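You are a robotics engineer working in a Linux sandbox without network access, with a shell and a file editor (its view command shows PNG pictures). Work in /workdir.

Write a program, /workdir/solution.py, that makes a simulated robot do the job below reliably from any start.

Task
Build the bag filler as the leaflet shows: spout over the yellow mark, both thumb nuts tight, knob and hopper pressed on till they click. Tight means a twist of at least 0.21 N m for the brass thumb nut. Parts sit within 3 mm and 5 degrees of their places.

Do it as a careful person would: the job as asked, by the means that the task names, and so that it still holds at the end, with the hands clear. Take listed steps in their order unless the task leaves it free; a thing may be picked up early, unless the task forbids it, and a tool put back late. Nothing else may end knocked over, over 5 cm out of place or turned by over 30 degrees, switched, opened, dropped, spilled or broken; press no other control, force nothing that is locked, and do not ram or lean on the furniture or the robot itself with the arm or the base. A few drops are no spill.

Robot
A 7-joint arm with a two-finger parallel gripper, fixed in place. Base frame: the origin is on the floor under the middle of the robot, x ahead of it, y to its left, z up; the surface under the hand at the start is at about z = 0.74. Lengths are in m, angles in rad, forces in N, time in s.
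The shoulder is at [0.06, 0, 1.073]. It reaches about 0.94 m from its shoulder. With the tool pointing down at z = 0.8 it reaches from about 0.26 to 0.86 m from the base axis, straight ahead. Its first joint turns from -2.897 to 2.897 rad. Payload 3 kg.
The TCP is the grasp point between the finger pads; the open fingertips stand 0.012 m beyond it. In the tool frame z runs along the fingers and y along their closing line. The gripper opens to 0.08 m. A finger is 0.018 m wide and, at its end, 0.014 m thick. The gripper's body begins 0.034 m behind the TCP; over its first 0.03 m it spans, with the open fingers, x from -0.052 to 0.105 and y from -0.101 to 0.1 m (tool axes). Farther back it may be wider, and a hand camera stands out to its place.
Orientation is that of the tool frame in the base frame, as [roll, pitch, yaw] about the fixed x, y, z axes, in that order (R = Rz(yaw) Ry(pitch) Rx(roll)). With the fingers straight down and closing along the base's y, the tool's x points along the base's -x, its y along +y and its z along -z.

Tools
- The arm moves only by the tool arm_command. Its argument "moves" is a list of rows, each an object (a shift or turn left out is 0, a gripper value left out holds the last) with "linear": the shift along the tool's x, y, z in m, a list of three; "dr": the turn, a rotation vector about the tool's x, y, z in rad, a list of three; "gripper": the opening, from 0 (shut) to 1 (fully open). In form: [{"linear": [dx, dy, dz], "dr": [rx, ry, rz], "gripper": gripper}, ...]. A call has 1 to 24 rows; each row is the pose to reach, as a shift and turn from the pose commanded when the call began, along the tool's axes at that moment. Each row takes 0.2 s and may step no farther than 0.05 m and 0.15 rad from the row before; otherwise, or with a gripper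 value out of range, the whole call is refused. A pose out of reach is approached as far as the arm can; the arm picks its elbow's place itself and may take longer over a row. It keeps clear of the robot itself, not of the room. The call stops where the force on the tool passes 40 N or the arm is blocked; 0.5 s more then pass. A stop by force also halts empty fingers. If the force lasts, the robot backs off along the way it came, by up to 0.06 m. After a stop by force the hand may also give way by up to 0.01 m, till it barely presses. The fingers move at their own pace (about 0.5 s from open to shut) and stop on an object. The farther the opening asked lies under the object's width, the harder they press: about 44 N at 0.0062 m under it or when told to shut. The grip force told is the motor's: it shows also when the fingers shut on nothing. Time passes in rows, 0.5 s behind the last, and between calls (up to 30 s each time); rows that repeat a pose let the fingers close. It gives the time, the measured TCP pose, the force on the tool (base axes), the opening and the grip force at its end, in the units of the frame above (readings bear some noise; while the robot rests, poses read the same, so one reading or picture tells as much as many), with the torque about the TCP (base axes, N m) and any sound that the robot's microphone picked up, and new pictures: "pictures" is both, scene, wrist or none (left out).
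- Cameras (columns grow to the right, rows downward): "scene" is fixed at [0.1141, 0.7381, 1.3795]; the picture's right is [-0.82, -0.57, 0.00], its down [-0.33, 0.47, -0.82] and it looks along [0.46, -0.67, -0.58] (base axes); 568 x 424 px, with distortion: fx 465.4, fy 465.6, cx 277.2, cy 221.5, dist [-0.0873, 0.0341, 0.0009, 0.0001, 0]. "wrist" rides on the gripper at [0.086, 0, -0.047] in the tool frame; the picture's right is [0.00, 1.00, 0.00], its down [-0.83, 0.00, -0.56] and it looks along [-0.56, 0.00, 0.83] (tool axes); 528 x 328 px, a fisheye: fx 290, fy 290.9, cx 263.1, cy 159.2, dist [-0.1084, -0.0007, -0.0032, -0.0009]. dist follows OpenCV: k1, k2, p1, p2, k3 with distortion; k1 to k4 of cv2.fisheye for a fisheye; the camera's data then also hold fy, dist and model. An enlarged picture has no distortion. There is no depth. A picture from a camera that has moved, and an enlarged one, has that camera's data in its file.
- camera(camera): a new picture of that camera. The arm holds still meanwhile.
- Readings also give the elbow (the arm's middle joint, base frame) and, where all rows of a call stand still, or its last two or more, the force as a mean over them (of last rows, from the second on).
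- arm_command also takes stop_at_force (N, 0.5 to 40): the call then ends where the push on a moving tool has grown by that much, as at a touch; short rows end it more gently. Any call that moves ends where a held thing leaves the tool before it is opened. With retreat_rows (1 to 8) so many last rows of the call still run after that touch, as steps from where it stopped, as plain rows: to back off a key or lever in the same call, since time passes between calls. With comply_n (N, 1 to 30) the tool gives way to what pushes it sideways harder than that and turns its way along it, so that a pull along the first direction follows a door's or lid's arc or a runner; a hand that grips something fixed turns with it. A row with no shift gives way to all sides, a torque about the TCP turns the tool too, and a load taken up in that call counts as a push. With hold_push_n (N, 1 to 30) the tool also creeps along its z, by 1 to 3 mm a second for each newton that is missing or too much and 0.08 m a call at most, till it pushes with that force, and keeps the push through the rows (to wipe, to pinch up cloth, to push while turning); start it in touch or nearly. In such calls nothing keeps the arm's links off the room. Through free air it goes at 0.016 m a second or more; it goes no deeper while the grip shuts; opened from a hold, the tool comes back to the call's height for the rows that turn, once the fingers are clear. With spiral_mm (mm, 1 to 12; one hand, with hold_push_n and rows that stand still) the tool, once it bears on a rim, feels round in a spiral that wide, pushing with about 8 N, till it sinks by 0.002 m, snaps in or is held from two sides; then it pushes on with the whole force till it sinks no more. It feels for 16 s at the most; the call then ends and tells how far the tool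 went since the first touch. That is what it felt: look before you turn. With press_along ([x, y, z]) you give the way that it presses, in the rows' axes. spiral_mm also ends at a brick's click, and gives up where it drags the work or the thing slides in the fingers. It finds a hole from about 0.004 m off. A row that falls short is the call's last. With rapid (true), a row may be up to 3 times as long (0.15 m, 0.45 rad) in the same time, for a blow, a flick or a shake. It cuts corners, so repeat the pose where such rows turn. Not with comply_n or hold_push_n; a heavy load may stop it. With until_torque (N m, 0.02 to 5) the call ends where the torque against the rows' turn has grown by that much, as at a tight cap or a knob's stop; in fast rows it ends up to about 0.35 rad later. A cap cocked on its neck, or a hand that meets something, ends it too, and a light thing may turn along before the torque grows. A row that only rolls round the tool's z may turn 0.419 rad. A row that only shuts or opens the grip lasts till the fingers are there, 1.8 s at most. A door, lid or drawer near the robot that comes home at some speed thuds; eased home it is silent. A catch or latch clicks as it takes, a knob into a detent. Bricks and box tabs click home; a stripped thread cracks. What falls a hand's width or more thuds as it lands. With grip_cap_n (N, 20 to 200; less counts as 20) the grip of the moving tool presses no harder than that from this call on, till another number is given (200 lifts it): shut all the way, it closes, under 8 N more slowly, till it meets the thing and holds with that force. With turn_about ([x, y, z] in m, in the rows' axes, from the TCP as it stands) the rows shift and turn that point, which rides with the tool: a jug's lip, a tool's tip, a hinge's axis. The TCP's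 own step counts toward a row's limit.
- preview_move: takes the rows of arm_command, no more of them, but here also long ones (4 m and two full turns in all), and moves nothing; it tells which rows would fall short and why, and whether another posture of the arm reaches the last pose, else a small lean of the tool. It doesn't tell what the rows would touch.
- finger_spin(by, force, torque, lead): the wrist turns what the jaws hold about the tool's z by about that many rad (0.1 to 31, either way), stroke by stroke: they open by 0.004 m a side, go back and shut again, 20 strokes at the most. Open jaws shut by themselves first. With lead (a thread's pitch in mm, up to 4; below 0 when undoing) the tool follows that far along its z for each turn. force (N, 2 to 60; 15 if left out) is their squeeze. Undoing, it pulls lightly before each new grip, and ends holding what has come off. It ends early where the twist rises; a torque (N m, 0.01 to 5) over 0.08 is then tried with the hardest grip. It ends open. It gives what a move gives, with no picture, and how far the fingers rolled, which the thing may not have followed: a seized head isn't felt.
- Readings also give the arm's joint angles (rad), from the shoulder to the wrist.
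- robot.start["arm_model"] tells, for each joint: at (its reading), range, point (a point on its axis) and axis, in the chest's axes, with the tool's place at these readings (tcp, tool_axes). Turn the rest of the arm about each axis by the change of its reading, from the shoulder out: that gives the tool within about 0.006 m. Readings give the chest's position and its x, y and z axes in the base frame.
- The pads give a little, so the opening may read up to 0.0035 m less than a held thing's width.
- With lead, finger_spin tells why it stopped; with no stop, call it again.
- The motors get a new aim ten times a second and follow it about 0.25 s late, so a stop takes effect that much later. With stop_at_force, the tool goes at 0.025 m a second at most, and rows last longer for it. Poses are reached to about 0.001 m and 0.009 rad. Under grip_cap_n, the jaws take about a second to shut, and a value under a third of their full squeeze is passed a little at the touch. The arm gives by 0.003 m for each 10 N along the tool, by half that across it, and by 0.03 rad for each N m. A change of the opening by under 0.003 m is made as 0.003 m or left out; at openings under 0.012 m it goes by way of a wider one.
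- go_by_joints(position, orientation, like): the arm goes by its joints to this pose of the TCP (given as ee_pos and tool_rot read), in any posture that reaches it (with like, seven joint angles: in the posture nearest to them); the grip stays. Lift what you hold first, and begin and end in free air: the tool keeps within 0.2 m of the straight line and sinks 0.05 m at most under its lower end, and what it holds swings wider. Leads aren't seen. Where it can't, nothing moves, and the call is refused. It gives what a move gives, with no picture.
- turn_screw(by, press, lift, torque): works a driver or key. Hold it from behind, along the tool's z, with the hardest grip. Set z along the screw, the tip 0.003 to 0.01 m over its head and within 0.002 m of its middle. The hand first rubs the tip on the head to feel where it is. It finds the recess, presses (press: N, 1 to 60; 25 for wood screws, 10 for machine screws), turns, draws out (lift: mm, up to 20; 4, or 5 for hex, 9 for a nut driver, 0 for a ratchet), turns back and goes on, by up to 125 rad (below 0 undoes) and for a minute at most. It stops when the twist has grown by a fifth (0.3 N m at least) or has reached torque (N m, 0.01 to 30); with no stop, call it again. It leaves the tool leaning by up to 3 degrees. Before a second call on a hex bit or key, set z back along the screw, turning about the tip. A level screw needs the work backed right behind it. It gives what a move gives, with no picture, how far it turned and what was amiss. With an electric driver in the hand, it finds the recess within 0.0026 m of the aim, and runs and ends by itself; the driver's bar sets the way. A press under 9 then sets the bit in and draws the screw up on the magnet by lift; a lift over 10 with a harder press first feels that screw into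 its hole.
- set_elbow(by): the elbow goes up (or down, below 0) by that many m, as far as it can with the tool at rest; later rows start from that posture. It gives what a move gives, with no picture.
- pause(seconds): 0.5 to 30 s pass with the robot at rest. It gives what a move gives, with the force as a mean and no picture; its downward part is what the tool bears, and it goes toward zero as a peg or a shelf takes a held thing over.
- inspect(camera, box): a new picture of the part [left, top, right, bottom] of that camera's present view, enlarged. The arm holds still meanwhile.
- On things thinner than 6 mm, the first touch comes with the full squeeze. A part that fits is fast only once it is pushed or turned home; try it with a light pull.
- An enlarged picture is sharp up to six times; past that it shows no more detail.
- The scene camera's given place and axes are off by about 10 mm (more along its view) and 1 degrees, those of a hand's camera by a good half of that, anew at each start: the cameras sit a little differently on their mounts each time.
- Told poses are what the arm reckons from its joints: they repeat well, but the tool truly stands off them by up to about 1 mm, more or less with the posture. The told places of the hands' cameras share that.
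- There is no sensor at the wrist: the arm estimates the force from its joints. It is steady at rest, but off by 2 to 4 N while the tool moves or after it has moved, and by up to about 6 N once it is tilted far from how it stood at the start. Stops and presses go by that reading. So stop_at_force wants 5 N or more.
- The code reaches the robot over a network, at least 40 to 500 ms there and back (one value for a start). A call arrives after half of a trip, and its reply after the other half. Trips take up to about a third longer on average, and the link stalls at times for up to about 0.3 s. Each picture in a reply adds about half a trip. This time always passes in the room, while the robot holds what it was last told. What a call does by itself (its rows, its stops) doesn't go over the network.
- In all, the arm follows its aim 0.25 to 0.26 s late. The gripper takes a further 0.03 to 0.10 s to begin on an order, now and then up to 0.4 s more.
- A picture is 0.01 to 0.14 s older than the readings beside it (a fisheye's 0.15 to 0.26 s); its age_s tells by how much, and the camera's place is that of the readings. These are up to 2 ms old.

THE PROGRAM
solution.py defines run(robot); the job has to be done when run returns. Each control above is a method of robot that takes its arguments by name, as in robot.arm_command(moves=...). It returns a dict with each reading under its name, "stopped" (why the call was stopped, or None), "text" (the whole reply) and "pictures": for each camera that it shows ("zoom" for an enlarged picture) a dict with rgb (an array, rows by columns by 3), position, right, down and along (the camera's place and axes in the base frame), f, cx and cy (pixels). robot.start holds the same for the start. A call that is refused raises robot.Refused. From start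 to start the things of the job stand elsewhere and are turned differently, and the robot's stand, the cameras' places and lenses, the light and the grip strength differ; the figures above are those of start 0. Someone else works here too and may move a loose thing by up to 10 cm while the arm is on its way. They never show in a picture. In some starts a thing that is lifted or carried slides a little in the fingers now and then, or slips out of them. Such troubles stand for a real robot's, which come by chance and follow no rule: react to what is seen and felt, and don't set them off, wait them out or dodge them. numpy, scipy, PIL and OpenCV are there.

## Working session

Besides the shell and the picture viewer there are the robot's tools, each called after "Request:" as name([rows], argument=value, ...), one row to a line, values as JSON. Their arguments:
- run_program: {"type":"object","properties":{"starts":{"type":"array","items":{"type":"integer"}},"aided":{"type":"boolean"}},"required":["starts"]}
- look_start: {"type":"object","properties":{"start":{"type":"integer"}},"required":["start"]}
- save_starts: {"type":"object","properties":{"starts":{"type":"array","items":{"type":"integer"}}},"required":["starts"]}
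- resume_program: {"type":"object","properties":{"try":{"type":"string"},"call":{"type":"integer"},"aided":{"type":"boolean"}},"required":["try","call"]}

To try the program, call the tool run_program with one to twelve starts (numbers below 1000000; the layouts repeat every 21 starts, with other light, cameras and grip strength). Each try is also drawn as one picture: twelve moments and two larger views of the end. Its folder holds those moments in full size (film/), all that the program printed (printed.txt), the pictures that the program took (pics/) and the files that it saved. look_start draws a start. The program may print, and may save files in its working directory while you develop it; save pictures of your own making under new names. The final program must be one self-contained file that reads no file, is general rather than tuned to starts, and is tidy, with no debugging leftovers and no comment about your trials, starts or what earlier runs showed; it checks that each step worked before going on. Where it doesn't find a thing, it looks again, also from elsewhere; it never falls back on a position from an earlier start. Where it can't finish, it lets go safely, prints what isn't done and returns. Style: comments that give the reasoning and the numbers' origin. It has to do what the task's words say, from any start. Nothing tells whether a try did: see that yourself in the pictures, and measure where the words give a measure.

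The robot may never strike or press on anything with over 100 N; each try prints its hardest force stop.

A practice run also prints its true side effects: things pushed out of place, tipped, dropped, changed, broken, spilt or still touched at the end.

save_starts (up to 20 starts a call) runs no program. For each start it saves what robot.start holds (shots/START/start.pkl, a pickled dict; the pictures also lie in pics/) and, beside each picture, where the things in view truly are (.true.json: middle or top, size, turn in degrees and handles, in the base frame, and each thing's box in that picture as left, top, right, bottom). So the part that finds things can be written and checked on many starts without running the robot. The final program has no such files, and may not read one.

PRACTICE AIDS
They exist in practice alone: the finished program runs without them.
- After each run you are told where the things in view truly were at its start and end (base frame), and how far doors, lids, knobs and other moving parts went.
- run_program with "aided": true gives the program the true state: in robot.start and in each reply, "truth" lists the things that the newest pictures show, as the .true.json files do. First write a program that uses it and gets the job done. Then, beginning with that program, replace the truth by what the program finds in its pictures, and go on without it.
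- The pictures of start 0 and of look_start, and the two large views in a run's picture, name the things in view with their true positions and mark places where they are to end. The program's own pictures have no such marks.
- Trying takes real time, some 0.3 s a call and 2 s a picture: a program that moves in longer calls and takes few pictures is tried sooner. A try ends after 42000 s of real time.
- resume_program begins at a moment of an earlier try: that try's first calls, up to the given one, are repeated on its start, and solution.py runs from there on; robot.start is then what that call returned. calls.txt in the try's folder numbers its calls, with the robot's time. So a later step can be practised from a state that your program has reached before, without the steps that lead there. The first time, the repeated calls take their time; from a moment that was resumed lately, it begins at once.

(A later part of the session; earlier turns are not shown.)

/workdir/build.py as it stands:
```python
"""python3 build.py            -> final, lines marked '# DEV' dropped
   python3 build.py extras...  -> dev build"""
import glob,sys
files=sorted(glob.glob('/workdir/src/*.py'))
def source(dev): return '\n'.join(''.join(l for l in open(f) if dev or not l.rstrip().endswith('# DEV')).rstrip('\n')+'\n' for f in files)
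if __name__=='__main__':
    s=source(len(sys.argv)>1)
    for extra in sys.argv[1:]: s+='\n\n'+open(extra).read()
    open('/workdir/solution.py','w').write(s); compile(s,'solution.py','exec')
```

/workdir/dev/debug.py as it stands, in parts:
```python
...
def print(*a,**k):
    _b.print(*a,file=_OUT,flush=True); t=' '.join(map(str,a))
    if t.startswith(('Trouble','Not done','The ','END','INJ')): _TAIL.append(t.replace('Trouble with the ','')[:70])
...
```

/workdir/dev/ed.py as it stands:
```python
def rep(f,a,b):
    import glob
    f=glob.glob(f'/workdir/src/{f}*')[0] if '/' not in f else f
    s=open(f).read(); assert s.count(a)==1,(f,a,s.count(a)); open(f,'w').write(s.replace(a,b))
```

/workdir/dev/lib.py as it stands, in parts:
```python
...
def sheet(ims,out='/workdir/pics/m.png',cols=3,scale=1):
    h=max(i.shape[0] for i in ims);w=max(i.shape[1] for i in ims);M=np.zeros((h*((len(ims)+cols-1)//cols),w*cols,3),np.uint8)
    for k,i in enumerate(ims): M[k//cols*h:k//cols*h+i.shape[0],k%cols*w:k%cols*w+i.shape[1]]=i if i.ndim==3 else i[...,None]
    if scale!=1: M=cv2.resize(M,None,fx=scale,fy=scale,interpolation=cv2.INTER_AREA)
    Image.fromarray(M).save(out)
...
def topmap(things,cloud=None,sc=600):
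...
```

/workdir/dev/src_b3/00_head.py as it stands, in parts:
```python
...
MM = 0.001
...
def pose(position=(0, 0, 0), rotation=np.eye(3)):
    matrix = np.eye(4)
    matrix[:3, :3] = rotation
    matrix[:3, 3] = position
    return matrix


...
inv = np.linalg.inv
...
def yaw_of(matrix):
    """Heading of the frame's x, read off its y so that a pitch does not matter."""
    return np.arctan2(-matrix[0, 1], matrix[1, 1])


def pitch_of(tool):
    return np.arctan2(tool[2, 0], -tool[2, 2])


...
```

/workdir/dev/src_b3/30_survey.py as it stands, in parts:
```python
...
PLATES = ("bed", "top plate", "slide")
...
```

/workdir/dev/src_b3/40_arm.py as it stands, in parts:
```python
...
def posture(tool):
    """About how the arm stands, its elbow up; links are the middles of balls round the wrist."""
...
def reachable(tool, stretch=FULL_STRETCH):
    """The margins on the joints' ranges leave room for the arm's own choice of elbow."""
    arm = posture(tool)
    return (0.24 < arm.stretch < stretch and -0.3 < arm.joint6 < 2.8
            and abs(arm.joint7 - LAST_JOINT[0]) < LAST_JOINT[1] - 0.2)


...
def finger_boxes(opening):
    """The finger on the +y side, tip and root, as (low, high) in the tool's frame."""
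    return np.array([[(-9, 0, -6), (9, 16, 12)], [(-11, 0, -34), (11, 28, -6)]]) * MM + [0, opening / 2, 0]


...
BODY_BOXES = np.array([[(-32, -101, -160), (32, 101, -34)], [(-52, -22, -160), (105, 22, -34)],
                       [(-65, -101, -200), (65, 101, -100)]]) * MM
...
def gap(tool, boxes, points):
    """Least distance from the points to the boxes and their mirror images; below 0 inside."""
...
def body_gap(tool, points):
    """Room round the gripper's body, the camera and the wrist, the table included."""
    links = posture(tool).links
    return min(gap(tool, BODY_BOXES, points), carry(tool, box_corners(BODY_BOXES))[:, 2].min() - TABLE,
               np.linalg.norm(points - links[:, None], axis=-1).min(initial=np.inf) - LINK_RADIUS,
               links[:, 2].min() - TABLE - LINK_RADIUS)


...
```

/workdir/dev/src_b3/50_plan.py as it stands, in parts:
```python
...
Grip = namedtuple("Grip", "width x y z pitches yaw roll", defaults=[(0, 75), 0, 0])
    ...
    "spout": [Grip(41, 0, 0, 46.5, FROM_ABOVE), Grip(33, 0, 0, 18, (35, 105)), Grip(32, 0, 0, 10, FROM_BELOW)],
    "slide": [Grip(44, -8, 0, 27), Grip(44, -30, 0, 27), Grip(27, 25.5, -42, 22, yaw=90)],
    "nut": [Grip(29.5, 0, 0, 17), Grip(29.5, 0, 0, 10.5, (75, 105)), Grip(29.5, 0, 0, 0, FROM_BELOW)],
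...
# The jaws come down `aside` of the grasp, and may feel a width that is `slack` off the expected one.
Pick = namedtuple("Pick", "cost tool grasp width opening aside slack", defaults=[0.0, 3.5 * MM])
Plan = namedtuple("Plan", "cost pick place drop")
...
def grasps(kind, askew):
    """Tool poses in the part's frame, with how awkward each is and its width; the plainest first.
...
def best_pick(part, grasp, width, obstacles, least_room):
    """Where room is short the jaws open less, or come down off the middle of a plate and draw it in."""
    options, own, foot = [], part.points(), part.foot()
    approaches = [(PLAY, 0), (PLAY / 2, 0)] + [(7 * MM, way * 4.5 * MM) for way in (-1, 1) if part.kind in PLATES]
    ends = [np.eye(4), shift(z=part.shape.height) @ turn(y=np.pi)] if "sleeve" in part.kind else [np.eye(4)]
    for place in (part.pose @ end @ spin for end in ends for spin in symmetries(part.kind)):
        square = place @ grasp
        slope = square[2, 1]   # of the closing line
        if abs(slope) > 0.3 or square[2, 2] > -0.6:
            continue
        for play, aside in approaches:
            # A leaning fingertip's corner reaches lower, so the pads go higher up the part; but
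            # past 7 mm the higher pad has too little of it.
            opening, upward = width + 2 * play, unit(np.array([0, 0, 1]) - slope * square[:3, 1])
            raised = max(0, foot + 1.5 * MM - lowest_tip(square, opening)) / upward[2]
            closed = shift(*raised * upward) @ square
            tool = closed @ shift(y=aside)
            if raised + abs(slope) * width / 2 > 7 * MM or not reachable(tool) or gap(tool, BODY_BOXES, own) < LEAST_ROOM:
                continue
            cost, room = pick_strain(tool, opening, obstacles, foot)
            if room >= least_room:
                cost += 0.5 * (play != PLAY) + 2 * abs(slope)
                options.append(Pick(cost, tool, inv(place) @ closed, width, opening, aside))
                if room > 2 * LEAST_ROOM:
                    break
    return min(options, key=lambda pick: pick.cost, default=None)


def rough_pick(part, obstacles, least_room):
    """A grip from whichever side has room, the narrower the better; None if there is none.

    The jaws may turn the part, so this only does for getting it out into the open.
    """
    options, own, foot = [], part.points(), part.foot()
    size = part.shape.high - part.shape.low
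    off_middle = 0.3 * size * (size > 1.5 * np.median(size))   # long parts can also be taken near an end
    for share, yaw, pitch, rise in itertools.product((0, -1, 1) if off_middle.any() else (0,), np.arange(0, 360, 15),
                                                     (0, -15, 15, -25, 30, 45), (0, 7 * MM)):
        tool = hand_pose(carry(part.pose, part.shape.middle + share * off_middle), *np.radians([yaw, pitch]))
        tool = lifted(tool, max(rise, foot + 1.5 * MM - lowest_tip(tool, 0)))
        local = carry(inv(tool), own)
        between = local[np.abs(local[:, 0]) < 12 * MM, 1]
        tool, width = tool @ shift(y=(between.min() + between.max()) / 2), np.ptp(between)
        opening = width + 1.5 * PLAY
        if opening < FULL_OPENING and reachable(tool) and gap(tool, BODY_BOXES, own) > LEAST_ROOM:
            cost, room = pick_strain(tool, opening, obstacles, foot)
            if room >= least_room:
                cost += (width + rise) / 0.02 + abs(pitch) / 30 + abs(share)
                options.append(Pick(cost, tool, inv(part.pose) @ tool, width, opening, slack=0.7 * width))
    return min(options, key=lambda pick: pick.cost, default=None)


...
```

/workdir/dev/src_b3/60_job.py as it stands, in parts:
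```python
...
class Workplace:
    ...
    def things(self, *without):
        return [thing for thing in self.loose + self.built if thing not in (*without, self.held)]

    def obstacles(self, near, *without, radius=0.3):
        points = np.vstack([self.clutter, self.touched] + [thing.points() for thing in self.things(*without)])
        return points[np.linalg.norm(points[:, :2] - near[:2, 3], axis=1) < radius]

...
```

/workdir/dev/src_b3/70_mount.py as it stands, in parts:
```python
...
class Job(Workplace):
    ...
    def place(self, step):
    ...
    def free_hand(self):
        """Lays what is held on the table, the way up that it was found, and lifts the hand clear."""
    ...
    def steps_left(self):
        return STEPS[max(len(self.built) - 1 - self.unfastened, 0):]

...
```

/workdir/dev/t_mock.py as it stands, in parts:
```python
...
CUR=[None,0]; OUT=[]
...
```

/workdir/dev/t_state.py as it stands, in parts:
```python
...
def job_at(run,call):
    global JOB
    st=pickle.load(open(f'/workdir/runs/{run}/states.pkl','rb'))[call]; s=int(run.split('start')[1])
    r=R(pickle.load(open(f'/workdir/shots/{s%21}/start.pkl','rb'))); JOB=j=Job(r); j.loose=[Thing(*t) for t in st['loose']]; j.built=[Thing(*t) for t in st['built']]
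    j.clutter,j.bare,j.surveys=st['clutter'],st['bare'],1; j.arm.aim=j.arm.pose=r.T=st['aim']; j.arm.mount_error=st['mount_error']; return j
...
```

View /workdir/runs/018_start46/film.png

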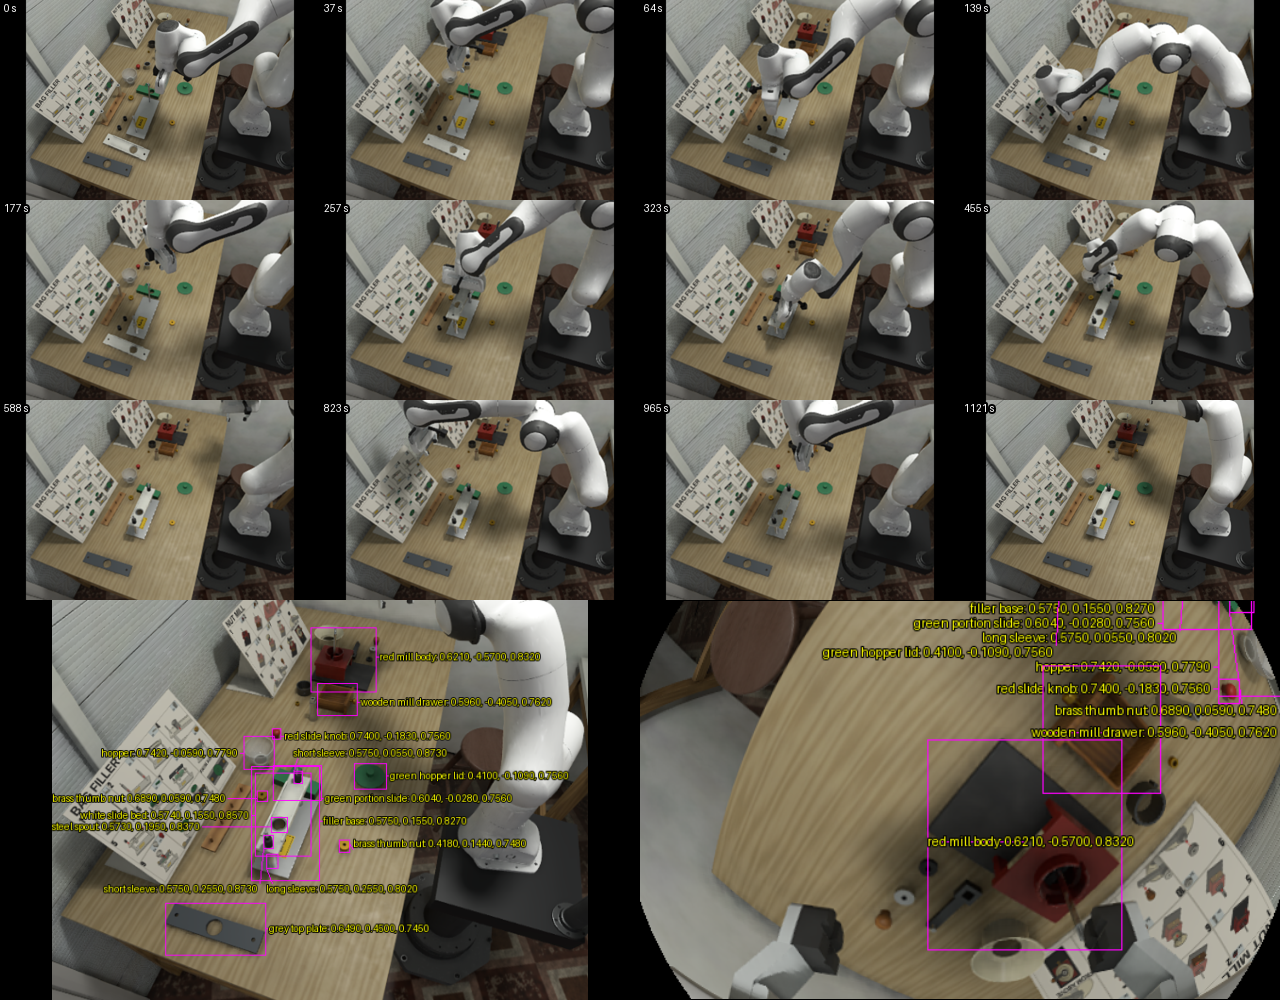

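```bash
cd /workdir && cat dev/t_state.py dev/lib.py dev/ed.py; grep -h -A7 "^   aside" runs/01[4-8]_start*/log.txt | cut -c1-200 | head -90
```

```text
src=open('/workdir/dev/t_mock.py').read().split("for s in map")[0]; exec(src)
def job_at(run,call):
    global JOB
    st=pickle.load(open(f'/workdir/runs/{run}/states.pkl','rb'))[call]; s=int(run.split('start')[1])
    r=R(pickle.load(open(f'/workdir/shots/{s%21}/start.pkl','rb'))); JOB=j=Job(r); j.loose=[Thing(*t) for t in st['loose']]; j.built=[Thing(*t) for t in st['built']]
    j.clutter,j.bare,j.surveys=st['clutter'],st['bare'],1; j.arm.aim=j.arm.pose=r.T=st['aim']; j.arm.mount_error=st['mount_error']; return j
Arm.picture=lambda s,b:None
import sys,pickle,json,glob,time
sys.path.insert(0,'/workdir')
import build
DBG=[]; RANKS={}
for _f in build.files: exec(compile(open(_f).read(),_f,'exec'))
from PIL import Image
np.set_printoptions(linewidth=200,suppress=True,precision=4)
STARTS=[0,3,4,5,8,10,12,13,14,15,17,18]
NAMES={'brass thumb nut':'nut','filler base':'base','green hopper lid':'lid','green portion slide':'slide','grey top plate':'top plate','hopper':'hopper','long sleeve':'long sleeve','short sleeve':'short sleeve','red slide knob':'knob','steel spout':'spout','white slide bed':'bed'}
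def thing_pose(t):
    k=NAMES[t['name']]; T=level(*t['centre'][:2],t['foot_top_z'][0],np.radians(t['yaw']))
    if k=='slide': T=T@shift(0,0.017,0)
    return T
def truth(s):
    th={}
    for c in('scene','wrist'):
        for t in json.load(open(f'/workdir/shots/{s}/pics/000_{c}.true.json'))['things']: th[(t['name'],tuple(t['centre']))]=t
    return [(NAMES[t['name']],thing_pose(t),t['tilt']) for t in th.values() if t['name'] in NAMES]
def data(s): return pickle.load(open(f'/workdir/runs/007_start{s}/log.pkl','rb'))
def loadpic(f):
    d=json.load(open(f.replace('.png','.json'))); d['rgb']=np.array(Image.open(f).convert('RGB')); return d
def draw(view,shape,place,others=(),im=None,col=(0,255,255)):
    if im is None: im=(255*(view.rgb/255)**.7).astype(np.uint8).copy(); im[view.usable==0]=im[view.usable==0]//2+[60,0,0]
    p,n=outline(view,shape,place,others)
    if len(p):
        for u in view.project(carry(place,p)): cv2.circle(im,(int(u[0]*16),int(u[1]*16)),12,col,-1,cv2.LINE_AA,4)
    return im
def sheet(ims,out='/workdir/pics/m.png',cols=3,scale=1):
    h=max(i.shape[0] for i in ims);w=max(i.shape[1] for i in ims);M=np.zeros((h*((len(ims)+cols-1)//cols),w*cols,3),np.uint8)
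    for k,i in enumerate(ims): M[k//cols*h:k//cols*h+i.shape[0],k%cols*w:k%cols*w+i.shape[1]]=i if i.ndim==3 else i[...,None]
    if scale!=1: M=cv2.resize(M,None,fx=scale,fy=scale,interpolation=cv2.INTER_AREA)
    Image.fromarray(M).save(out)
def true_things(s):
    out=[]
    for k,P,t in truth(s):
        if t>45: P=lifted(P,.01)@turn(y=np.pi/2)@shift(z=-.0135)
        out.append(Thing(k,P))
    return out
def topmap(things,cloud=None,sc=600):
    im=np.full((int(.95*sc),int(.95*sc),3),255,np.uint8); b=[t for t in things if t.kind=='base'][0]; a=azimuth(b.pose[:3,3])-.15
    F=turn(z=-a)@shift(-.06); px=lambda p:(np.c_[.45-carry(F,p)[:,1],.98-carry(F,p)[:,0]]*sc).astype(int)
    for r in(.5,.6,.7,.8,.9): cv2.circle(im,(int(.45*sc),int(.98*sc)),int(r*sc),(220,220,220))
    if cloud is not None:
        cloud=cloud[np.argsort(cloud[:,2])]
        for u,c in zip(px(cloud),cv2.applyColorMap(np.clip((cloud[:,2:]-.74)*1000,0,255).astype(np.uint8),cv2.COLORMAP_TURBO)[:,0,::-1]): cv2.circle(im,tuple(u),1,c.tolist(),-1)
    for t in things:
        for u in px(t.points()): cv2.circle(im,tuple(u),0,(90,90,90))
        cv2.putText(im,t.kind[:3],tuple(px(t.middle()[None])[0]+[6,-6]),0,.4,(255,0,0))
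    return im
def load_fits(run):
    L=pickle.load(open(f'/workdir/runs/{run}/fits.pkl','rb'))
    for e in L:
        vs=[]
        for d in e['views']:
            v=View(dict(rgb=cv2.imdecode(d['png'],1),f=d['focal'][0],fy=d['focal'][1],cx=d['centre'][0],cy=d['centre'][1],position=d['told'][:3,3],right=d['told'][:3,0],down=d['told'][:3,1],along=d['told'][:3,2]))
            v.pose=d['pose']; v.usable=cv2.imdecode(d['usable'],0); vs.append(v)
        e['views']=vs; e['others']=[Thing(*o) for o in e['others']]
    return L
def show_fits(run,idx=None,cols=6,size=330,guess=False):
    L=load_fits(run); ims=[]
    for i in (range(len(L)) if idx is None else idx):
        e=L[i]; v=e['views'][-1]; im=draw(v,SHAPES[e['kind']],e['found'],e['others'])
        if guess: draw(v,SHAPES[e['kind']],e['guess'],e['others'],im,(255,0,0))
        k=size/max(im.shape); im=cv2.resize(im,None,fx=k,fy=k,interpolation=cv2.INTER_AREA); cv2.putText(im,f"{i} {e['support']:.2f}",(3,14),0,.5,(255,255,0),1); ims.append(im)
    sheet(ims,cols=cols)
class _A(Arm):
    def __init__(s,st,m):
        s.clicked=False; s.note(st); s.lens=View(st['pictures']['wrist']); s.told_mount=inv(s.pose)@s.lens.told; s.mount_error=m
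def survey_views(s):
    m,b=pickle.load(open('/workdir/dev/cal.pkl','rb'))[s]; a=_A(pickle.load(open(f'/workdir/shots/{s}/start.pkl','rb')),m); vs=[]
    for l in data(s)['log']:
        if l['tag']=='cal': continue
        v=View(l['zoom']); v.pose=v.told@m; vs.append(a.view_from(None,v))
    return vs,b
def load_survey(run,i=0):
    vs=[]
    for d in pickle.load(open(f'/workdir/runs/{run}/surveys.pkl','rb'))[i]:
        v=View(dict(rgb=cv2.imdecode(d['png'],1),f=d['focal'][0],fy=d['focal'][1],cx=d['centre'][0],cy=d['centre'][1],position=d['told'][:3,3],right=d['told'][:3,0],down=d['told'][:3,1],along=d['told'][:3,2]))
        v.pose=d['pose']; v.usable=cv2.imdecode(d['usable'],0); vs.append(v)
    return vs
def bright(im): return (255*(im/255)**.7).astype(np.uint8)
def pick_fits(runs,pred):
    return [(r,i,e) for r in runs for i,e in enumerate(load_fits(r)) if pred(r,i,e)]
def show(entries,cols=6,size=280,refit=None,raw=False):
    ims=[]
    for r,i,e in entries:
        v=e['views'][-1]; found,sup=refit(e) if refit else (e['found'],e['support'])
        v=v.cropped(carry(found,SHAPES[e['kind']].grown(.012))); k=size/max(v.size)
        import copy as _c
        w=_c.copy(v); w.rgb=cv2.resize(v.rgb,None,fx=k,fy=k,interpolation=cv2.INTER_AREA if k<1 else cv2.INTER_CUBIC); w.usable=cv2.resize(v.usable,w.rgb.shape[1::-1]); w.size=np.array(w.rgb.shape[1::-1]); w.focal=v.focal*k; w.centre=(v.centre+.5)*k-.5
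        im=bright(w.rgb) if raw else draw(w,SHAPES[e['kind']],found,e['others'])
        cv2.putText(im,f"{r[-2:]} #{i} {sup:.2f}",(3,14),0,.5,(255,255,0),1); ims.append(im)
    sheet(ims,cols=cols)
B14=[f'014_start{s}' for s in (22,23,24,25,26,27,28,31,33,35,37,39)]
def rep(f,a,b):
    import glob
    f=glob.glob(f'/workdir/src/{f}*')[0] if '/' not in f else f
    s=open(f).read(); assert s.count(a)==1,(f,a,s.count(a)); open(f,'w').write(s.replace(a,b))
   aside long sleeve [341.0 -437.6] [-16.3 -0.3 -5.0] 11.3 0 0 0.618 #21
   hover [4.1 -4.7 -3.8] 0.286 0.755 11.3 #22
Trouble with the long sleeve: the long sleeve is not where it was seen.
     > 255 go_by_joints 
     > 277 go_by_joints 
SURVEY call 300 sim 600 cpu 353 real 1922 [-0.3 1.7 -3.1 -3.3 -1.9 20.6] bed[668 332 748]r1.3 top[555 432 745]r1.4 sli[641 -105 756]r1.4 hop[799 -240 779]r1.6 lid[649 -220 756]r1.8 spo[678 -18 760]r1.
LONG SLEEVE call 300 sim 600 cpu 353 real 1922
Trouble with the long sleeve: no long sleeve is to be seen.
--
   aside spout [428.4 155.8] [48.5 -10.4 -17.6] 165 82 20 6.69 #48
   hover [-6.0 5.2 -9.3] 0.245 0.74 165 #49
Trouble with the spout: the spout is not where it was seen.
     > 276 go_by_joints 
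SURVEY call 300 sim 681 cpu 336 real 2135 [5.4 5.4 -9.8 -2.5 4.4 -2.2] top[617 467 745]r1.6 sli[645 -46 756]r1.5 hop[778 -98 779]r1.7 lid[528 -231 756]r1.8 nut[466 99 748]r1.8 nut[531 -9 748]r1.8 kno[
SPOUT call 300 sim 681 cpu 336 real 2135
Trouble with the spout: no spout is to be seen.
     > 345 go_by_joints 
--
   aside short sleeve [383.2 -407.3] [30.0 -0.0 15.0] 90 90 0 2.22 #63
   hover [2.7 1.2 7.6] 0.535 0.74 90 #64
Trouble with the short sleeve: the short sleeve is not where it was seen.
SURVEY call 302 sim 627 cpu 253 real 2031 [-0.8 -2.4 0.1 2.2 -0.5 4.3] top[699 513 745]r1.6 sli[528 -28 756]r1.5 hop[789 -122 779]r1.7 lid[493 -185 756]r1.7 nut[667 131 748]r1.8 nut[700 276 748]r1.7 k
SHORT SLEEVE call 302 sim 627 cpu 253 real 2031
   aside top plate [341.0 437.6] [10.0 -0.0 10.0] 1.21e-06 0 0 0.948 #64
   hover [-0.3 2.2 0.2] 0.993 0.74 8.54e-07 #65
   grip 51.8 42.8 [0.4 0.2 1.8] [-0.4 -0.6 0.0 -1.1 -5.5 3.1] #66
   first [0.2 -0.4 0.0 0.0 1.3 -2.0] 0.971 0.726 #69
   slide [-0.1 0.3 -0.0 -0.0 -0.9 1.6] 0.985 0.582 #72
   aside short sleeve [375.9 172.6] [30.0 -0.0 0.0] 90 90 0 1.76 #72
   hover [-0.7 2.9 -1.3] 0.788 0.74 90 #73
   grip 26.6 43.2 [0.4 -0.9 0.6] [0.2 0.4 -0.6 1.1 -5.6 -4.7] #74
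   first [0.0 -0.0 0.3 0.0 0.1 -0.0] 1 0.337 #77
   slide [-0.2 0.0 0.2 -0.0 -0.0 0.0] 1 0.254 #80
   plan 2.78 [35.0 -55.0] 0 325 [-6.7 -0.0 27.0] 0 #80
   hover [4.0 -0.6 -1.3] 0.849 0.739 90 #81
   grip 17.8 42.8 [-0.4 0.1 1.7] [-0.4 -0.2 0.4 -1.4 2.1 -2.6] #82
--
   aside hopper [540.0 0.0] [32.2 -13.2 -30.0] 63 0 0 2.38 #145
   hover [1.7 0.1 -0.0] 0.661 0.74 63 #146
   grip 4.2 36.7 [-0.3 2.9 0.3] [-0.2 -0.2 -0.0 -3.4 4.1 -8.0] #147
   first [-0.6 -1.3 -0.0 0.0 -30.0 -0.0] 0.864 3.44 #150
   slide [1.0 -0.4 1.1 0.0 -0.8 -0.0] 0.688 1.52 #153
   aside hopper [540.0 0.0] [-2.0 -0.0 -0.0] 1.95 0 0 0.00233 #153
   hover [-0.1 -1.1 -0.4] 0.965 0.74 1.95 #154
   grip 3.4 37.5 [-0.1 0.0 0.1] [0.4 0.4 -0.5 3.9 0.7 -5.0] #155
   first [0.3 0.7 0.6 0.0 -2.5 0.0] 0.979 1.01 #158
   slide [0.3 0.2 0.1 0.0 -1.0 0.0] 0.976 0.331 #161
   plan 9.36e-05 [-0.0 0.0] 0 366 [0.0 43.5 73.0] 0 #161
   hover [-1.4 -0.2 0.1] 0.958 0.74 0.0409 #162
   grip 3.8 37 [1.8 0.0 1.4] [-1.1 -0.2 -0.2 5.6 4.7 -3.2] #163
--
   aside slide [333.5 344.7] [25.9 14.3 25.9] 1.21e-06 0 0 5.65 #80
   hover [-0.3 -1.1 0.1] 0.872 0.74 1.21e-06 #81
   grip 46.9 44 [-0.2 -2.1 2.9] [0.2 -0.2 -1.2 0.4 0.9 3.0] #82
Trouble with the slide: what the fingers felt was not the slide.
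     > 236 go_by_joints 
SURVEY call 268 sim 525 cpu 151 real 2782 [-2.1 -1.2 -2.9 2.0 1.4 3.3] top[648 450 745]r1.5 sli[605 -28 756]r1.2 hop[742 -59 779]r1.7 lid[409 -109 756]r1.7 nut[689 58 748]r1.9 nut[417 143 748]r1.8 kno
SLIDE call 268 sim 525 cpu 151 real 2782
   aside slide [333.5 344.7] [25.9 14.3 25.9] 8.54e-07 0 0 6 #82
   hover [0.0 -0.7 -0.2] 0.851 0.74 1.21e-06 #83
   grip 46.6 41.9 [0.7 -2.8 5.7] [0.1 0.7 -2.2 1.6 -5.0 5.4] #84
Trouble with the slide: what the fingers felt was not the slide.
SURVEY call 317 sim 636 cpu 197 real 3180 [-2.1 -1.2 -2.9 2.0 1.4 3.3] top[648 450 745]r1.6 sli[603 -29 756]r0.9 hop[741 -60 779]r1.7 lid[409 -109 756]r1.7 nut[417 143 748]r1.9 nut[689 58 748]r1.7 kno
SLIDE call 317 sim 636 cpu 197 real 3180
   aside slide [333.5 -344.7] [25.9 14.3 25.9] 8.54e-07 0 0 5.14 #84
   hover [-0.1 -0.7 0.2] 0.867 0.74 8.54e-07 #85
   grip 46.9 43.6 [1.7 -3.1 2.4] [-0.1 -0.3 -0.9 -2.6 -0.5 0.4] #86
Trouble with the slide: what the fingers felt was not the slide.
     > 350 go_by_joints 
SURVEY call 364 sim 745 cpu 248 real 3565 [-2.1 -1.2 -2.9 2.0 1.4 3.3] top[648 450 745]r1.6 hop[741 -60 779]r1.7 lid[409 -109 756]r1.7 nut[689 58 748]r1.8 nut[417 143 748]r1.7 kno[740 -183 756]r1.7 ba
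SLIDE call 364 sim 745 cpu 248 real 3565
Trouble with the slide: no slide is to be seen.
--
   aside hopper [396.5 283.5] [-0.0 -0.0 -0.0] 0 0 0 0.000311 #74
   hover [1.3 0.0 -0.4] 0.964 0.74 0 #75
   grip 4.2 29.5 [0.9 0.3 -0.4] [0.3 -0.5 -0.4 7.6 5.0 -5.2] #76
   first [0.6 0.8 0.9 -0.0 -2.2 0.0] 0.964 1.47 #79
   slide [-0.3 0.2 -0.1 -0.0 -0.3 -0.0] 0.924 0.409 #82
     > 268 arm_command stopped in row 9: FORCE
   plan 1.74 [-5.0 -5.0] 0 537 [25.5 -42.0 22.0] 0 #82
   look bed [0.1 0.2 -0.6 0.0 -0.0 -0.9] 0.916 #83
--
   aside hopper [497.8 43.9] [-27.2 -13.2 35.0] 63 0 0 2.41 #176
   hover [-1.4 -0.1 -0.2] 0.894 0.74 63 #177
   grip 4.9 29.8 [1.6 0.6 3.8] [-0.7 -1.2 -1.3 2.1 -9.1 -5.9] #178
   first [-0.4 1.1 0.7 -0.0 -0.8 -0.0] 0.791 1.36 #181
   slide [-0.1 0.3 0.3 -0.0 0.4 -0.0] 0.984 0.44 #184
   plan 0.00723 [0.5 0.0] 0 337 [0.0 43.5 73.0] 0 #184
   look top plate [-0.1 -0.0 -0.4 -0.0 -0.0 2.5] 0.959 #185
   host [-0.1 -0.2 -0.0 -0.0 0.0 2.4] #186
```

View /workdir/runs/018_start50/film.png

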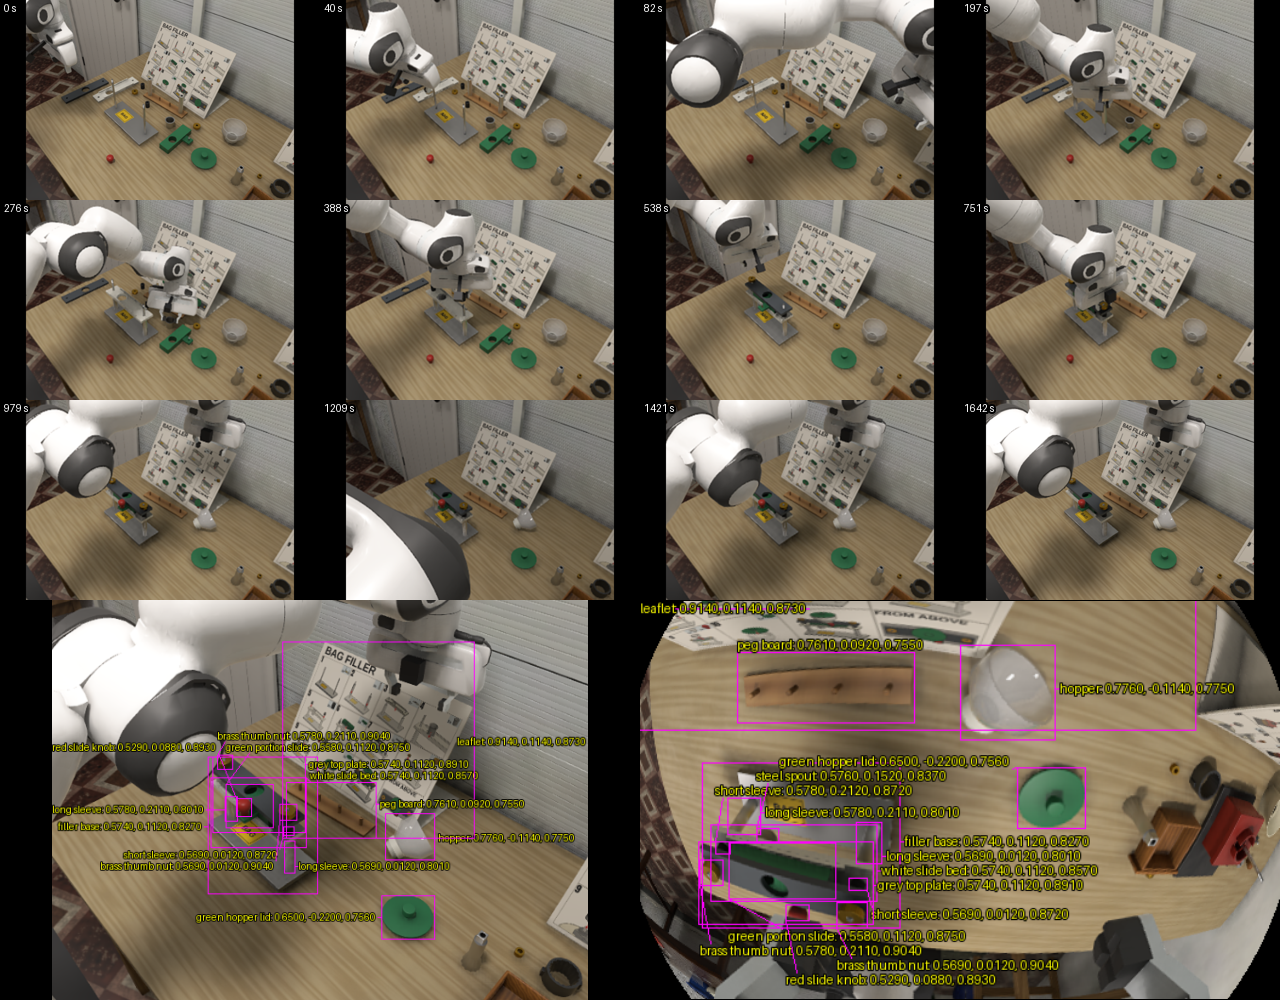

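```bash
cd /workdir && cat dev/t_mock.py dev/t_fall.py
```

```text
exec(open("/workdir/dev/lib.py").read())
import os,resource
VERB=os.environ.get('V')
def say(*a):
    if a[0]=='plan': OUT.append(f"{JOB.steps_left()[0].kind[:3]}{a[2][0]+.01:.0f}/{a[2][1]+.01:.0f}"+(f"d{a[3]:.0f}" if a[3] else '')+(f"(c{a[1]:.1f} {np.round(a[5])} a{a[6]:.0f})" if a[1]>2.9 or a[6] else ''))
    if a[0]=='aside': OUT.append(f"ASIDE-{a[1][:3]}{np.round(a[3])}")
CUR=[None,0]; OUT=[]
class R:
    Refused=ZeroDivisionError
    def __init__(s,st): s.start=st; s.T=pose(st['ee_pos'],Rotation.from_euler('xyz',st['tool_rot']).as_matrix()); s.w=.08; s.n=0; s.t=0; s.worst=(1,None); s.far=0; s.low=[]; s.lr=(1,'')
    def arm_command(s,moves,**k):
        assert 1<=len(moves)<=24,len(moves); T0=s.T; s.n+=1; s.t+=.2*len(moves)+.8
        for m in moves:
            T=T0@nudge(np.r_[m.get('linear',[0,0,0]),m.get('dr',[0,0,0])]); d=as_six(inv(s.T)@T)
            assert np.linalg.norm(d[:3])<=.05 and (np.linalg.norm(d[3:])<=.15 or (np.linalg.norm(d[3:5])<1e-6 and abs(d[5])<.419)),d
            s.T=T; p=posture(T); s.far=max(s.far,p.stretch); assert abs(p.joint7-LAST_JOINT[0])<LAST_JOINT[1]-.1,p.joint7
            if 'gripper' in m: s.w=max(m['gripper']*.08,CUR[1]-MM if m['gripper']==0 else 0)
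            g=body_gap(T,JOB.obstacles(T))
            if JOB.held and len(moves)>6 and not k and np.linalg.norm(d[:2] if abs(T[2,2])>.99 else (T[:3,:3]@d[:3])[:2])>.005: s.low.append(carry(T@inv(JOB.grasp),JOB.held.shape.cloud)[:,2].min()-TABLE); s.lr=min(s.lr,(round(JOB.room(T),3),CUR[0]))
            if g<s.worst[0]: s.worst=(round(g,4),CUR[0])
        stop='torque' if k.get('until_torque',0)>=.4 else None
        return dict({'joint angles':[0]*7},ee_pos=s.T[:3,3],tool_rot=Rotation.from_matrix(s.T[:3,:3]).as_euler('xyz'),width=s.w,stopped=stop,text='heard: snap' if s.w<.027 and len(moves)==4 or s.w>.07 else '',force=[0,0,0],ft_torque=[0,0,0],gripper_force=44,clock=s.t)
def fit(views,shape,guess,*a,**k): return guess,.9
_real_pic=Arm.picture
for s in map(int,sys.argv[1:]):
    w=pickle.load(open(f'/workdir/dev/w{s}.pkl','rb')); T=[Thing(*t) for t in w['things']]; cl,bare=w['clutter'],w['bare']
    def look(self): self.surveys+=1; self.built=self.built or [t for t in T if t.kind=='base']; self.loose=[t for t in T if t not in self.built]; self.clutter,self.bare=cl,bare
    Workplace.look_round=look; Arm.picture=lambda s,b:None
    if 'pk' not in globals(): pk=Job.pick; pl=Job.place
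    def pick(self,part,plan): CUR[:]=part.kind,plan.width; pk(self,part,plan)
    def place(self,step): CUR[0]=step.kind; pl(self,step)
    Job.pick=pick; Job.place=place; OUT.clear(); t0=time.time()
    r=R(pickle.load(open(f'/workdir/shots/{s%21}/start.pkl','rb'))); JOB=Job(r); JOB.build()
    print(s,' '.join(OUT),'| left',len(JOB.steps_left()),'calls',r.n,'sim',round(r.t),'gap',r.worst[0],r.worst[1],'carry',len(r.low),np.histogram(r.low,[0,.06,.1,.15,1])[0],r.lr,'far',round(r.far,3),'cpu',round(time.time()-t0),'MB',resource.getrusage(0).ru_maxrss//1024,flush=True)
src=open('/workdir/dev/t_mock.py').read().split("for s in map")[0]; exec(src)
def say(*a):
    if a[0]=='plan': OUT.append(f"PLAN{a[2][0]+.01:.0f}/{a[2][1]+.01:.0f}")
    if a[0]=='rough': OUT.append(f'ROUGH p{a[1]:.0f} w{a[2]:.0f}')
    if a[0]=='aside': OUT.append(f"A-{a[1][:3]}({a[4]:.0f}>{a[5]}+{a[6]} p{a[3][0]:.0f}/{a[3][2]:.0f})")
Arm.picture=lambda s,b:None
pk=Job.pick
def pick(self,part,plan): CUR[:]=part.kind,plan.width; pk(self,part,plan)
Job.pick=pick
rng=np.random.default_rng(int(sys.argv[1]))
cases=[(i,l) for i,st in enumerate(STEPS) if i not in(1,5,9) for l in LOOKS[st.kind].leans[1:]]
for rep in range(int(sys.argv[2])):
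  for i,lean in cases:
    s=rng.choice([22,23,24,25,26,27,28,31,33,35,37,39]); w=pickle.load(open(f'/workdir/dev/w{s}.pkl','rb')); T=[Thing(*t) for t in w['things']]
    r=R(pickle.load(open(f'/workdir/shots/{s%21}/start.pkl','rb'))); JOB=j=Job(r); j.clutter,j.bare=w['clutter'],w['bare']; j.surveys=1
    j.built=T[:1]; j.loose=T[1:]
    for st in STEPS[:i]:
        p=[t for t in j.loose if t.kind==st.kind][0]; j.loose.remove(p); p.pose=j.host_of(st).pose@st.seat; j.built.append(p)
    st=STEPS[i]; ps=[t for t in j.loose if t.kind==st.kind]; p=ps[0]
    for q in ps[1:]: j.loose.remove(q)
    a,b=p.middle()[:2],j.built[0].pose[:2,3]
    while True:
        xy=a+(b-a)*rng.uniform(0.3,1)+rng.normal(0,.03,2); P=level(*xy,0,rng.uniform(0,6.3))@rest(st.kind,lean,TABLE)
        if cKDTree(j.obstacles(P,p)).query(Thing(p.kind,P).points())[0].min()>.008: break
    p.pose=P; OUT.clear(); t0=time.time()
    for att in range(3):
        try:
            if att: j.free_hand()
            j.place(st); res='ok'; break
        except Trouble as e: res=str(e); OUT.append('T:'+res[-12:])
    print(s,st.kind,lean,f"r{np.linalg.norm(xy-[.06,0]):.2f} b{np.linalg.norm(xy-b):.2f}",' '.join(OUT),res,'gap',r.worst[0],'cpu',round(time.time()-t0),flush=True)
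```

```bash
cd /workdir && cat > /tmp/e1.py <<'EOF'
exec(open('/workdir/dev/ed.py').read())
rep('50','''    "slide": [Grip(44, -8, 0, 27), Grip(44, -30, 0, 27), Grip(27, 25.5, -42, 22, yaw=90)],''',
'''    "slide": [*(Grip(44, x, 0, 27) for x in (-8, -30, -55, 57)), Grip(27, 25.5, -42, 22, yaw=90)],''')
rep('50','''Pick = namedtuple("Pick", "cost tool grasp width opening aside slack", defaults=[0.0, 3.5 * MM])''',
'''Pick = namedtuple("Pick", "cost tool grasp width opening aside slack", defaults=[0.0, 0.0])''')
rep('50','''                options.append(Pick(cost, tool, inv(place) @ closed, width, opening, aside))''',
'''                askew = min(abs(grasp[2, 1]), 1 - abs(grasp[2, 1]))   # a pad then meets the part's edge first
                options.append(Pick(cost, tool, inv(place) @ closed, width, opening, aside, (3.5 + 25 * askew) * MM))''')
rep('50','''    size = part.shape.high - part.shape.low
    off_middle = 0.3 * size * (size > 1.5 * np.median(size))   # long parts can also be taken near an end
    for share, yaw, pitch, rise in itertools.product((0, -1, 1) if off_middle.any() else (0,), np.arange(0, 360, 15),
                                                     (0, -15, 15, -25, 30, 45), (0, 7 * MM)):''',
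'''    length = (part.shape.high - part.shape.low) * ([1, 0, 0] if part.kind in PLATES else [0, 0, 1])
    for share, yaw, pitch, rise in itertools.product((0, -1, 1) if length.max() > 35 * MM else (0,), np.arange(0, 360, 15),
                                                     (0, -15, 15, -25, 30, -35, 45), (0, 7 * MM)):''')
rep('50','part.shape.middle + share * off_middle)','part.shape.middle + 0.3 * share * length)')
rep('50','''        between = local[np.abs(local[:, 0]) < 12 * MM, 1]
''','''        between = local[(np.abs(local[:, 0]) < 11 * MM) & (local[:, 2] < 14 * MM), 1]
''')
EOF
python3 /tmp/e1.py && cat > /tmp/t1.py <<'EOF'
exec(open('/workdir/dev/t_state.py').read())
def say(*a): print('   ',a[0],*[np.round(x,2) if not isinstance(x,str) else x for x in a[1:]])
pk=Job.pick
def pick(self,part,plan): CUR[:]=part.kind,plan.width; pk(self,part,plan)
Job.pick=pick
for run,call in (('018_start46',218),('018_start50',475)):
    j=job_at(run,call); st=j.steps_left()[0]; t0=time.time()
    for att in range(3):
        try:
            if att: j.free_hand()
            j.place(st); print('ok'); break
        except Trouble as e: print(e)
    print(run,time.time()-t0,j.arm.robot.worst)
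EOF
OMP_NUM_THREADS=1 python3 /tmp/t1.py
```

```text
    aside slide [333.51 344.66] [25.88 14.31 25.88] 0.0 0 0 5.65
    hover [0. 0. 0.] 0.9 0.74 0.0
    grip 43.0 44 [0 0 0] [-0. -0.  0.  0.  0.  0.]
    first [ 0. -0.  0. -0. -0. -0.] 0.9 0.0
    slide [-0. -0.  0. -0. -0. -0.] 0.9 0.0
    plan 0.26 [ 0. -0.] 0.0 337.21 [-30.  -0.  27.] 0.0
    look bed [ 0. -0.  0. -0.  0. -0.] 0.9
    host [ 0. -0.  0. -0.  0. -0.]
    hover [0. 0. 0.] 0.9 0.74 0.0
    grip 43.0 44 [0 0 0] [ 0.  0.  0.  0. -0.  0.]
    first [-0. -0.  0. -0.  0.  0.] 0.9 0.0
    slide [0. 0. 0. 0. 0. 0.] 0.9 0.0
    down [ 0.  0. -1.] [0 0 0]
    look slide [-0.  0.  0. -0.  0. -0.] 0.9
    check [-0.  0.  0. -0.  0. -0.]
ok
018_start46 15.872318506240845 (np.float64(-0.0051), 'slide')
there is no way to grip the hopper
there is no way to grip the hopper
there is no way to grip the hopper
018_start50 3.0525288581848145 (np.float64(0.179), 'slide')
```

```bash
cd /workdir && cat > /tmp/t2.py <<'EOF'
exec(open('/workdir/dev/t_state.py').read())
ims=[]
j=job_at('018_start46',218); p=[t for t in j.loose if t.kind=='slide'][0]; ob=j.obstacles(p.pose,p)
print(p.pose[:3,3],np.degrees(yaw_of(p.pose)))
ims.append(topmap(j.things(),j.clutter))
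for aw,w,g in grasps('slide',False):
    T=p.pose@g
    if round(np.degrees(pitch_of(T)))%15==0 and abs(pitch_of(T))<.6:
        print(np.round(g[:3,3]*1e3),round(np.degrees(yaw_of(T))),round(np.degrees(pitch_of(T))),reachable(T),round(np.degrees(posture(T).joint7)),'body',round(gap(T,BODY_BOXES,ob)*1e3),round(body_gap(T,ob)*1e3),'fing',round(gap(T,finger_boxes(w+.01),ob[ob[:,2]>.741])*1e3))
j=job_at('018_start50',475); p=[t for t in j.loose if t.kind=='hopper'][0]; ob=j.obstacles(p.pose,p)
ims.append(topmap(j.things(),j.clutter)); sheet(ims,cols=2)
print(p.pose)
EOF
OMP_NUM_THREADS=1 python3 /tmp/t2.py
```

```text
[ 0.6058 -0.0114  0.74  ] -3.0240227655643097
[-8.  0. 27.] -3 0 True 2 body -40 -40 fing 1
[-8.  0. 27.] 177 0 True -178 body -40 -40 fing 1
[-30.   0.  27.] -3 0 True 2 body -41 -41 fing -1
[-30.   0.  27.] 177 0 True -178 body -41 -41 fing -1
[-55.   0.  27.] -3 0 True 2 body -41 -41 fing 1
[-55.   0.  27.] 177 0 True -178 body -41 -41 fing 1
[57.  0. 27.] -3 0 True 2 body -6 -6 fing 19
[57.  0. 27.] 177 0 True -178 body -17 -17 fing 19
[-8.  0. 27.] -3 -15 True 2 body -41 -41 fing 0
[-8.  0. 27.] -3 15 True 2 body -11 -11 fing 0
[-8.  0. 27.] 177 -15 True -178 body -11 -11 fing 0
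[-8.  0. 27.] 177 15 True -178 body -41 -41 fing 0
[-30.   0.  27.] -3 -15 True 2 body -36 -36 fing -1
[-30.   0.  27.] -3 15 True 2 body -31 -31 fing -1
[-30.   0.  27.] 177 -15 True -178 body -31 -31 fing -1
[-30.   0.  27.] 177 15 True -178 body -36 -36 fing -1
[-55.   0.  27.] -3 -15 True 2 body -22 -22 fing -1
[-55.   0.  27.] -3 15 True 2 body -41 -41 fing 0
[-55.   0.  27.] 177 -15 True -178 body -41 -41 fing 0
[-55.   0.  27.] 177 15 True -178 body -22 -22 fing -1
[57.  0. 27.] -3 -15 True 2 body -18 -18 fing 18
[57.  0. 27.] -3 15 True 2 body -15 -15 fing 16
[57.  0. 27.] 177 -15 True -178 body -22 -22 fing 16
[57.  0. 27.] 177 15 True -178 body -18 -18 fing 18
[-8.  0. 27.] -3 -30 False 3 body -32 -32 fing 0
[-8.  0. 27.] -3 30 True 2 body 3 3 fing -1
[-8.  0. 27.] 177 -30 True -178 body -20 -20 fing -1
[-8.  0. 27.] 177 30 False -177 body -32 -32 fing 0
[ 26. -42.  22.] 87 0 True -92 body -22 -22 fing 21
[ 26. -42.  22.] -93 0 True 88 body -22 -22 fing 21
[-30.   0.  27.] -3 -30 False 3 body -23 -23 fing -1
[-30.   0.  27.] -3 30 True 2 body -9 -9 fing -1
[-30.   0.  27.] 177 -30 True -178 body -11 -11 fing -1
[-30.   0.  27.] 177 30 False -177 body -23 -23 fing -1
[-55.   0.  27.] -3 -30 False 3 body -2 -2 fing 1
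[-55.   0.  27.] -3 30 True 2 body -31 -31 fing -1
[-55.   0.  27.] 177 -30 True -178 body -31 -31 fing -1
[-55.   0.  27.] 177 30 False -177 body -2 -2 fing 1
[57.  0. 27.] -3 -30 False 2 body -46 -46 fing 18
[57.  0. 27.] -3 30 True 2 body -26 -26 fing 9
[57.  0. 27.] 177 -30 True -178 body -26 -26 fing 9
[57.  0. 27.] 177 30 False -178 body -46 -46 fing 18
[ 26. -42.  22.] 87 -15 True -98 body -25 -25 fing 21
[ 26. -42.  22.] 87 15 True -87 body -25 -25 fing 21
[ 26. -42.  22.] -93 -15 True 93 body -25 -25 fing 21
[ 26. -42.  22.] -93 15 True 82 body -25 -25 fing 21
[ 26. -42.  22.] 87 -30 True -101 body -23 -23 fing 21
[ 26. -42.  22.] 87 30 True -83 body -43 -43 fing 21
[ 26. -42.  22.] -93 -30 True 97 body -43 -43 fing 21
[ 26. -42.  22.] -93 30 True 79 body -23 -23 fing 21
[[ 0.3832  0.5363  0.752   0.7468]
 [-0.2435  0.844  -0.4779 -0.0942]
 [-0.891   0.      0.454   0.7578]
 [ 0.      0.      0.      1.    ]]
```

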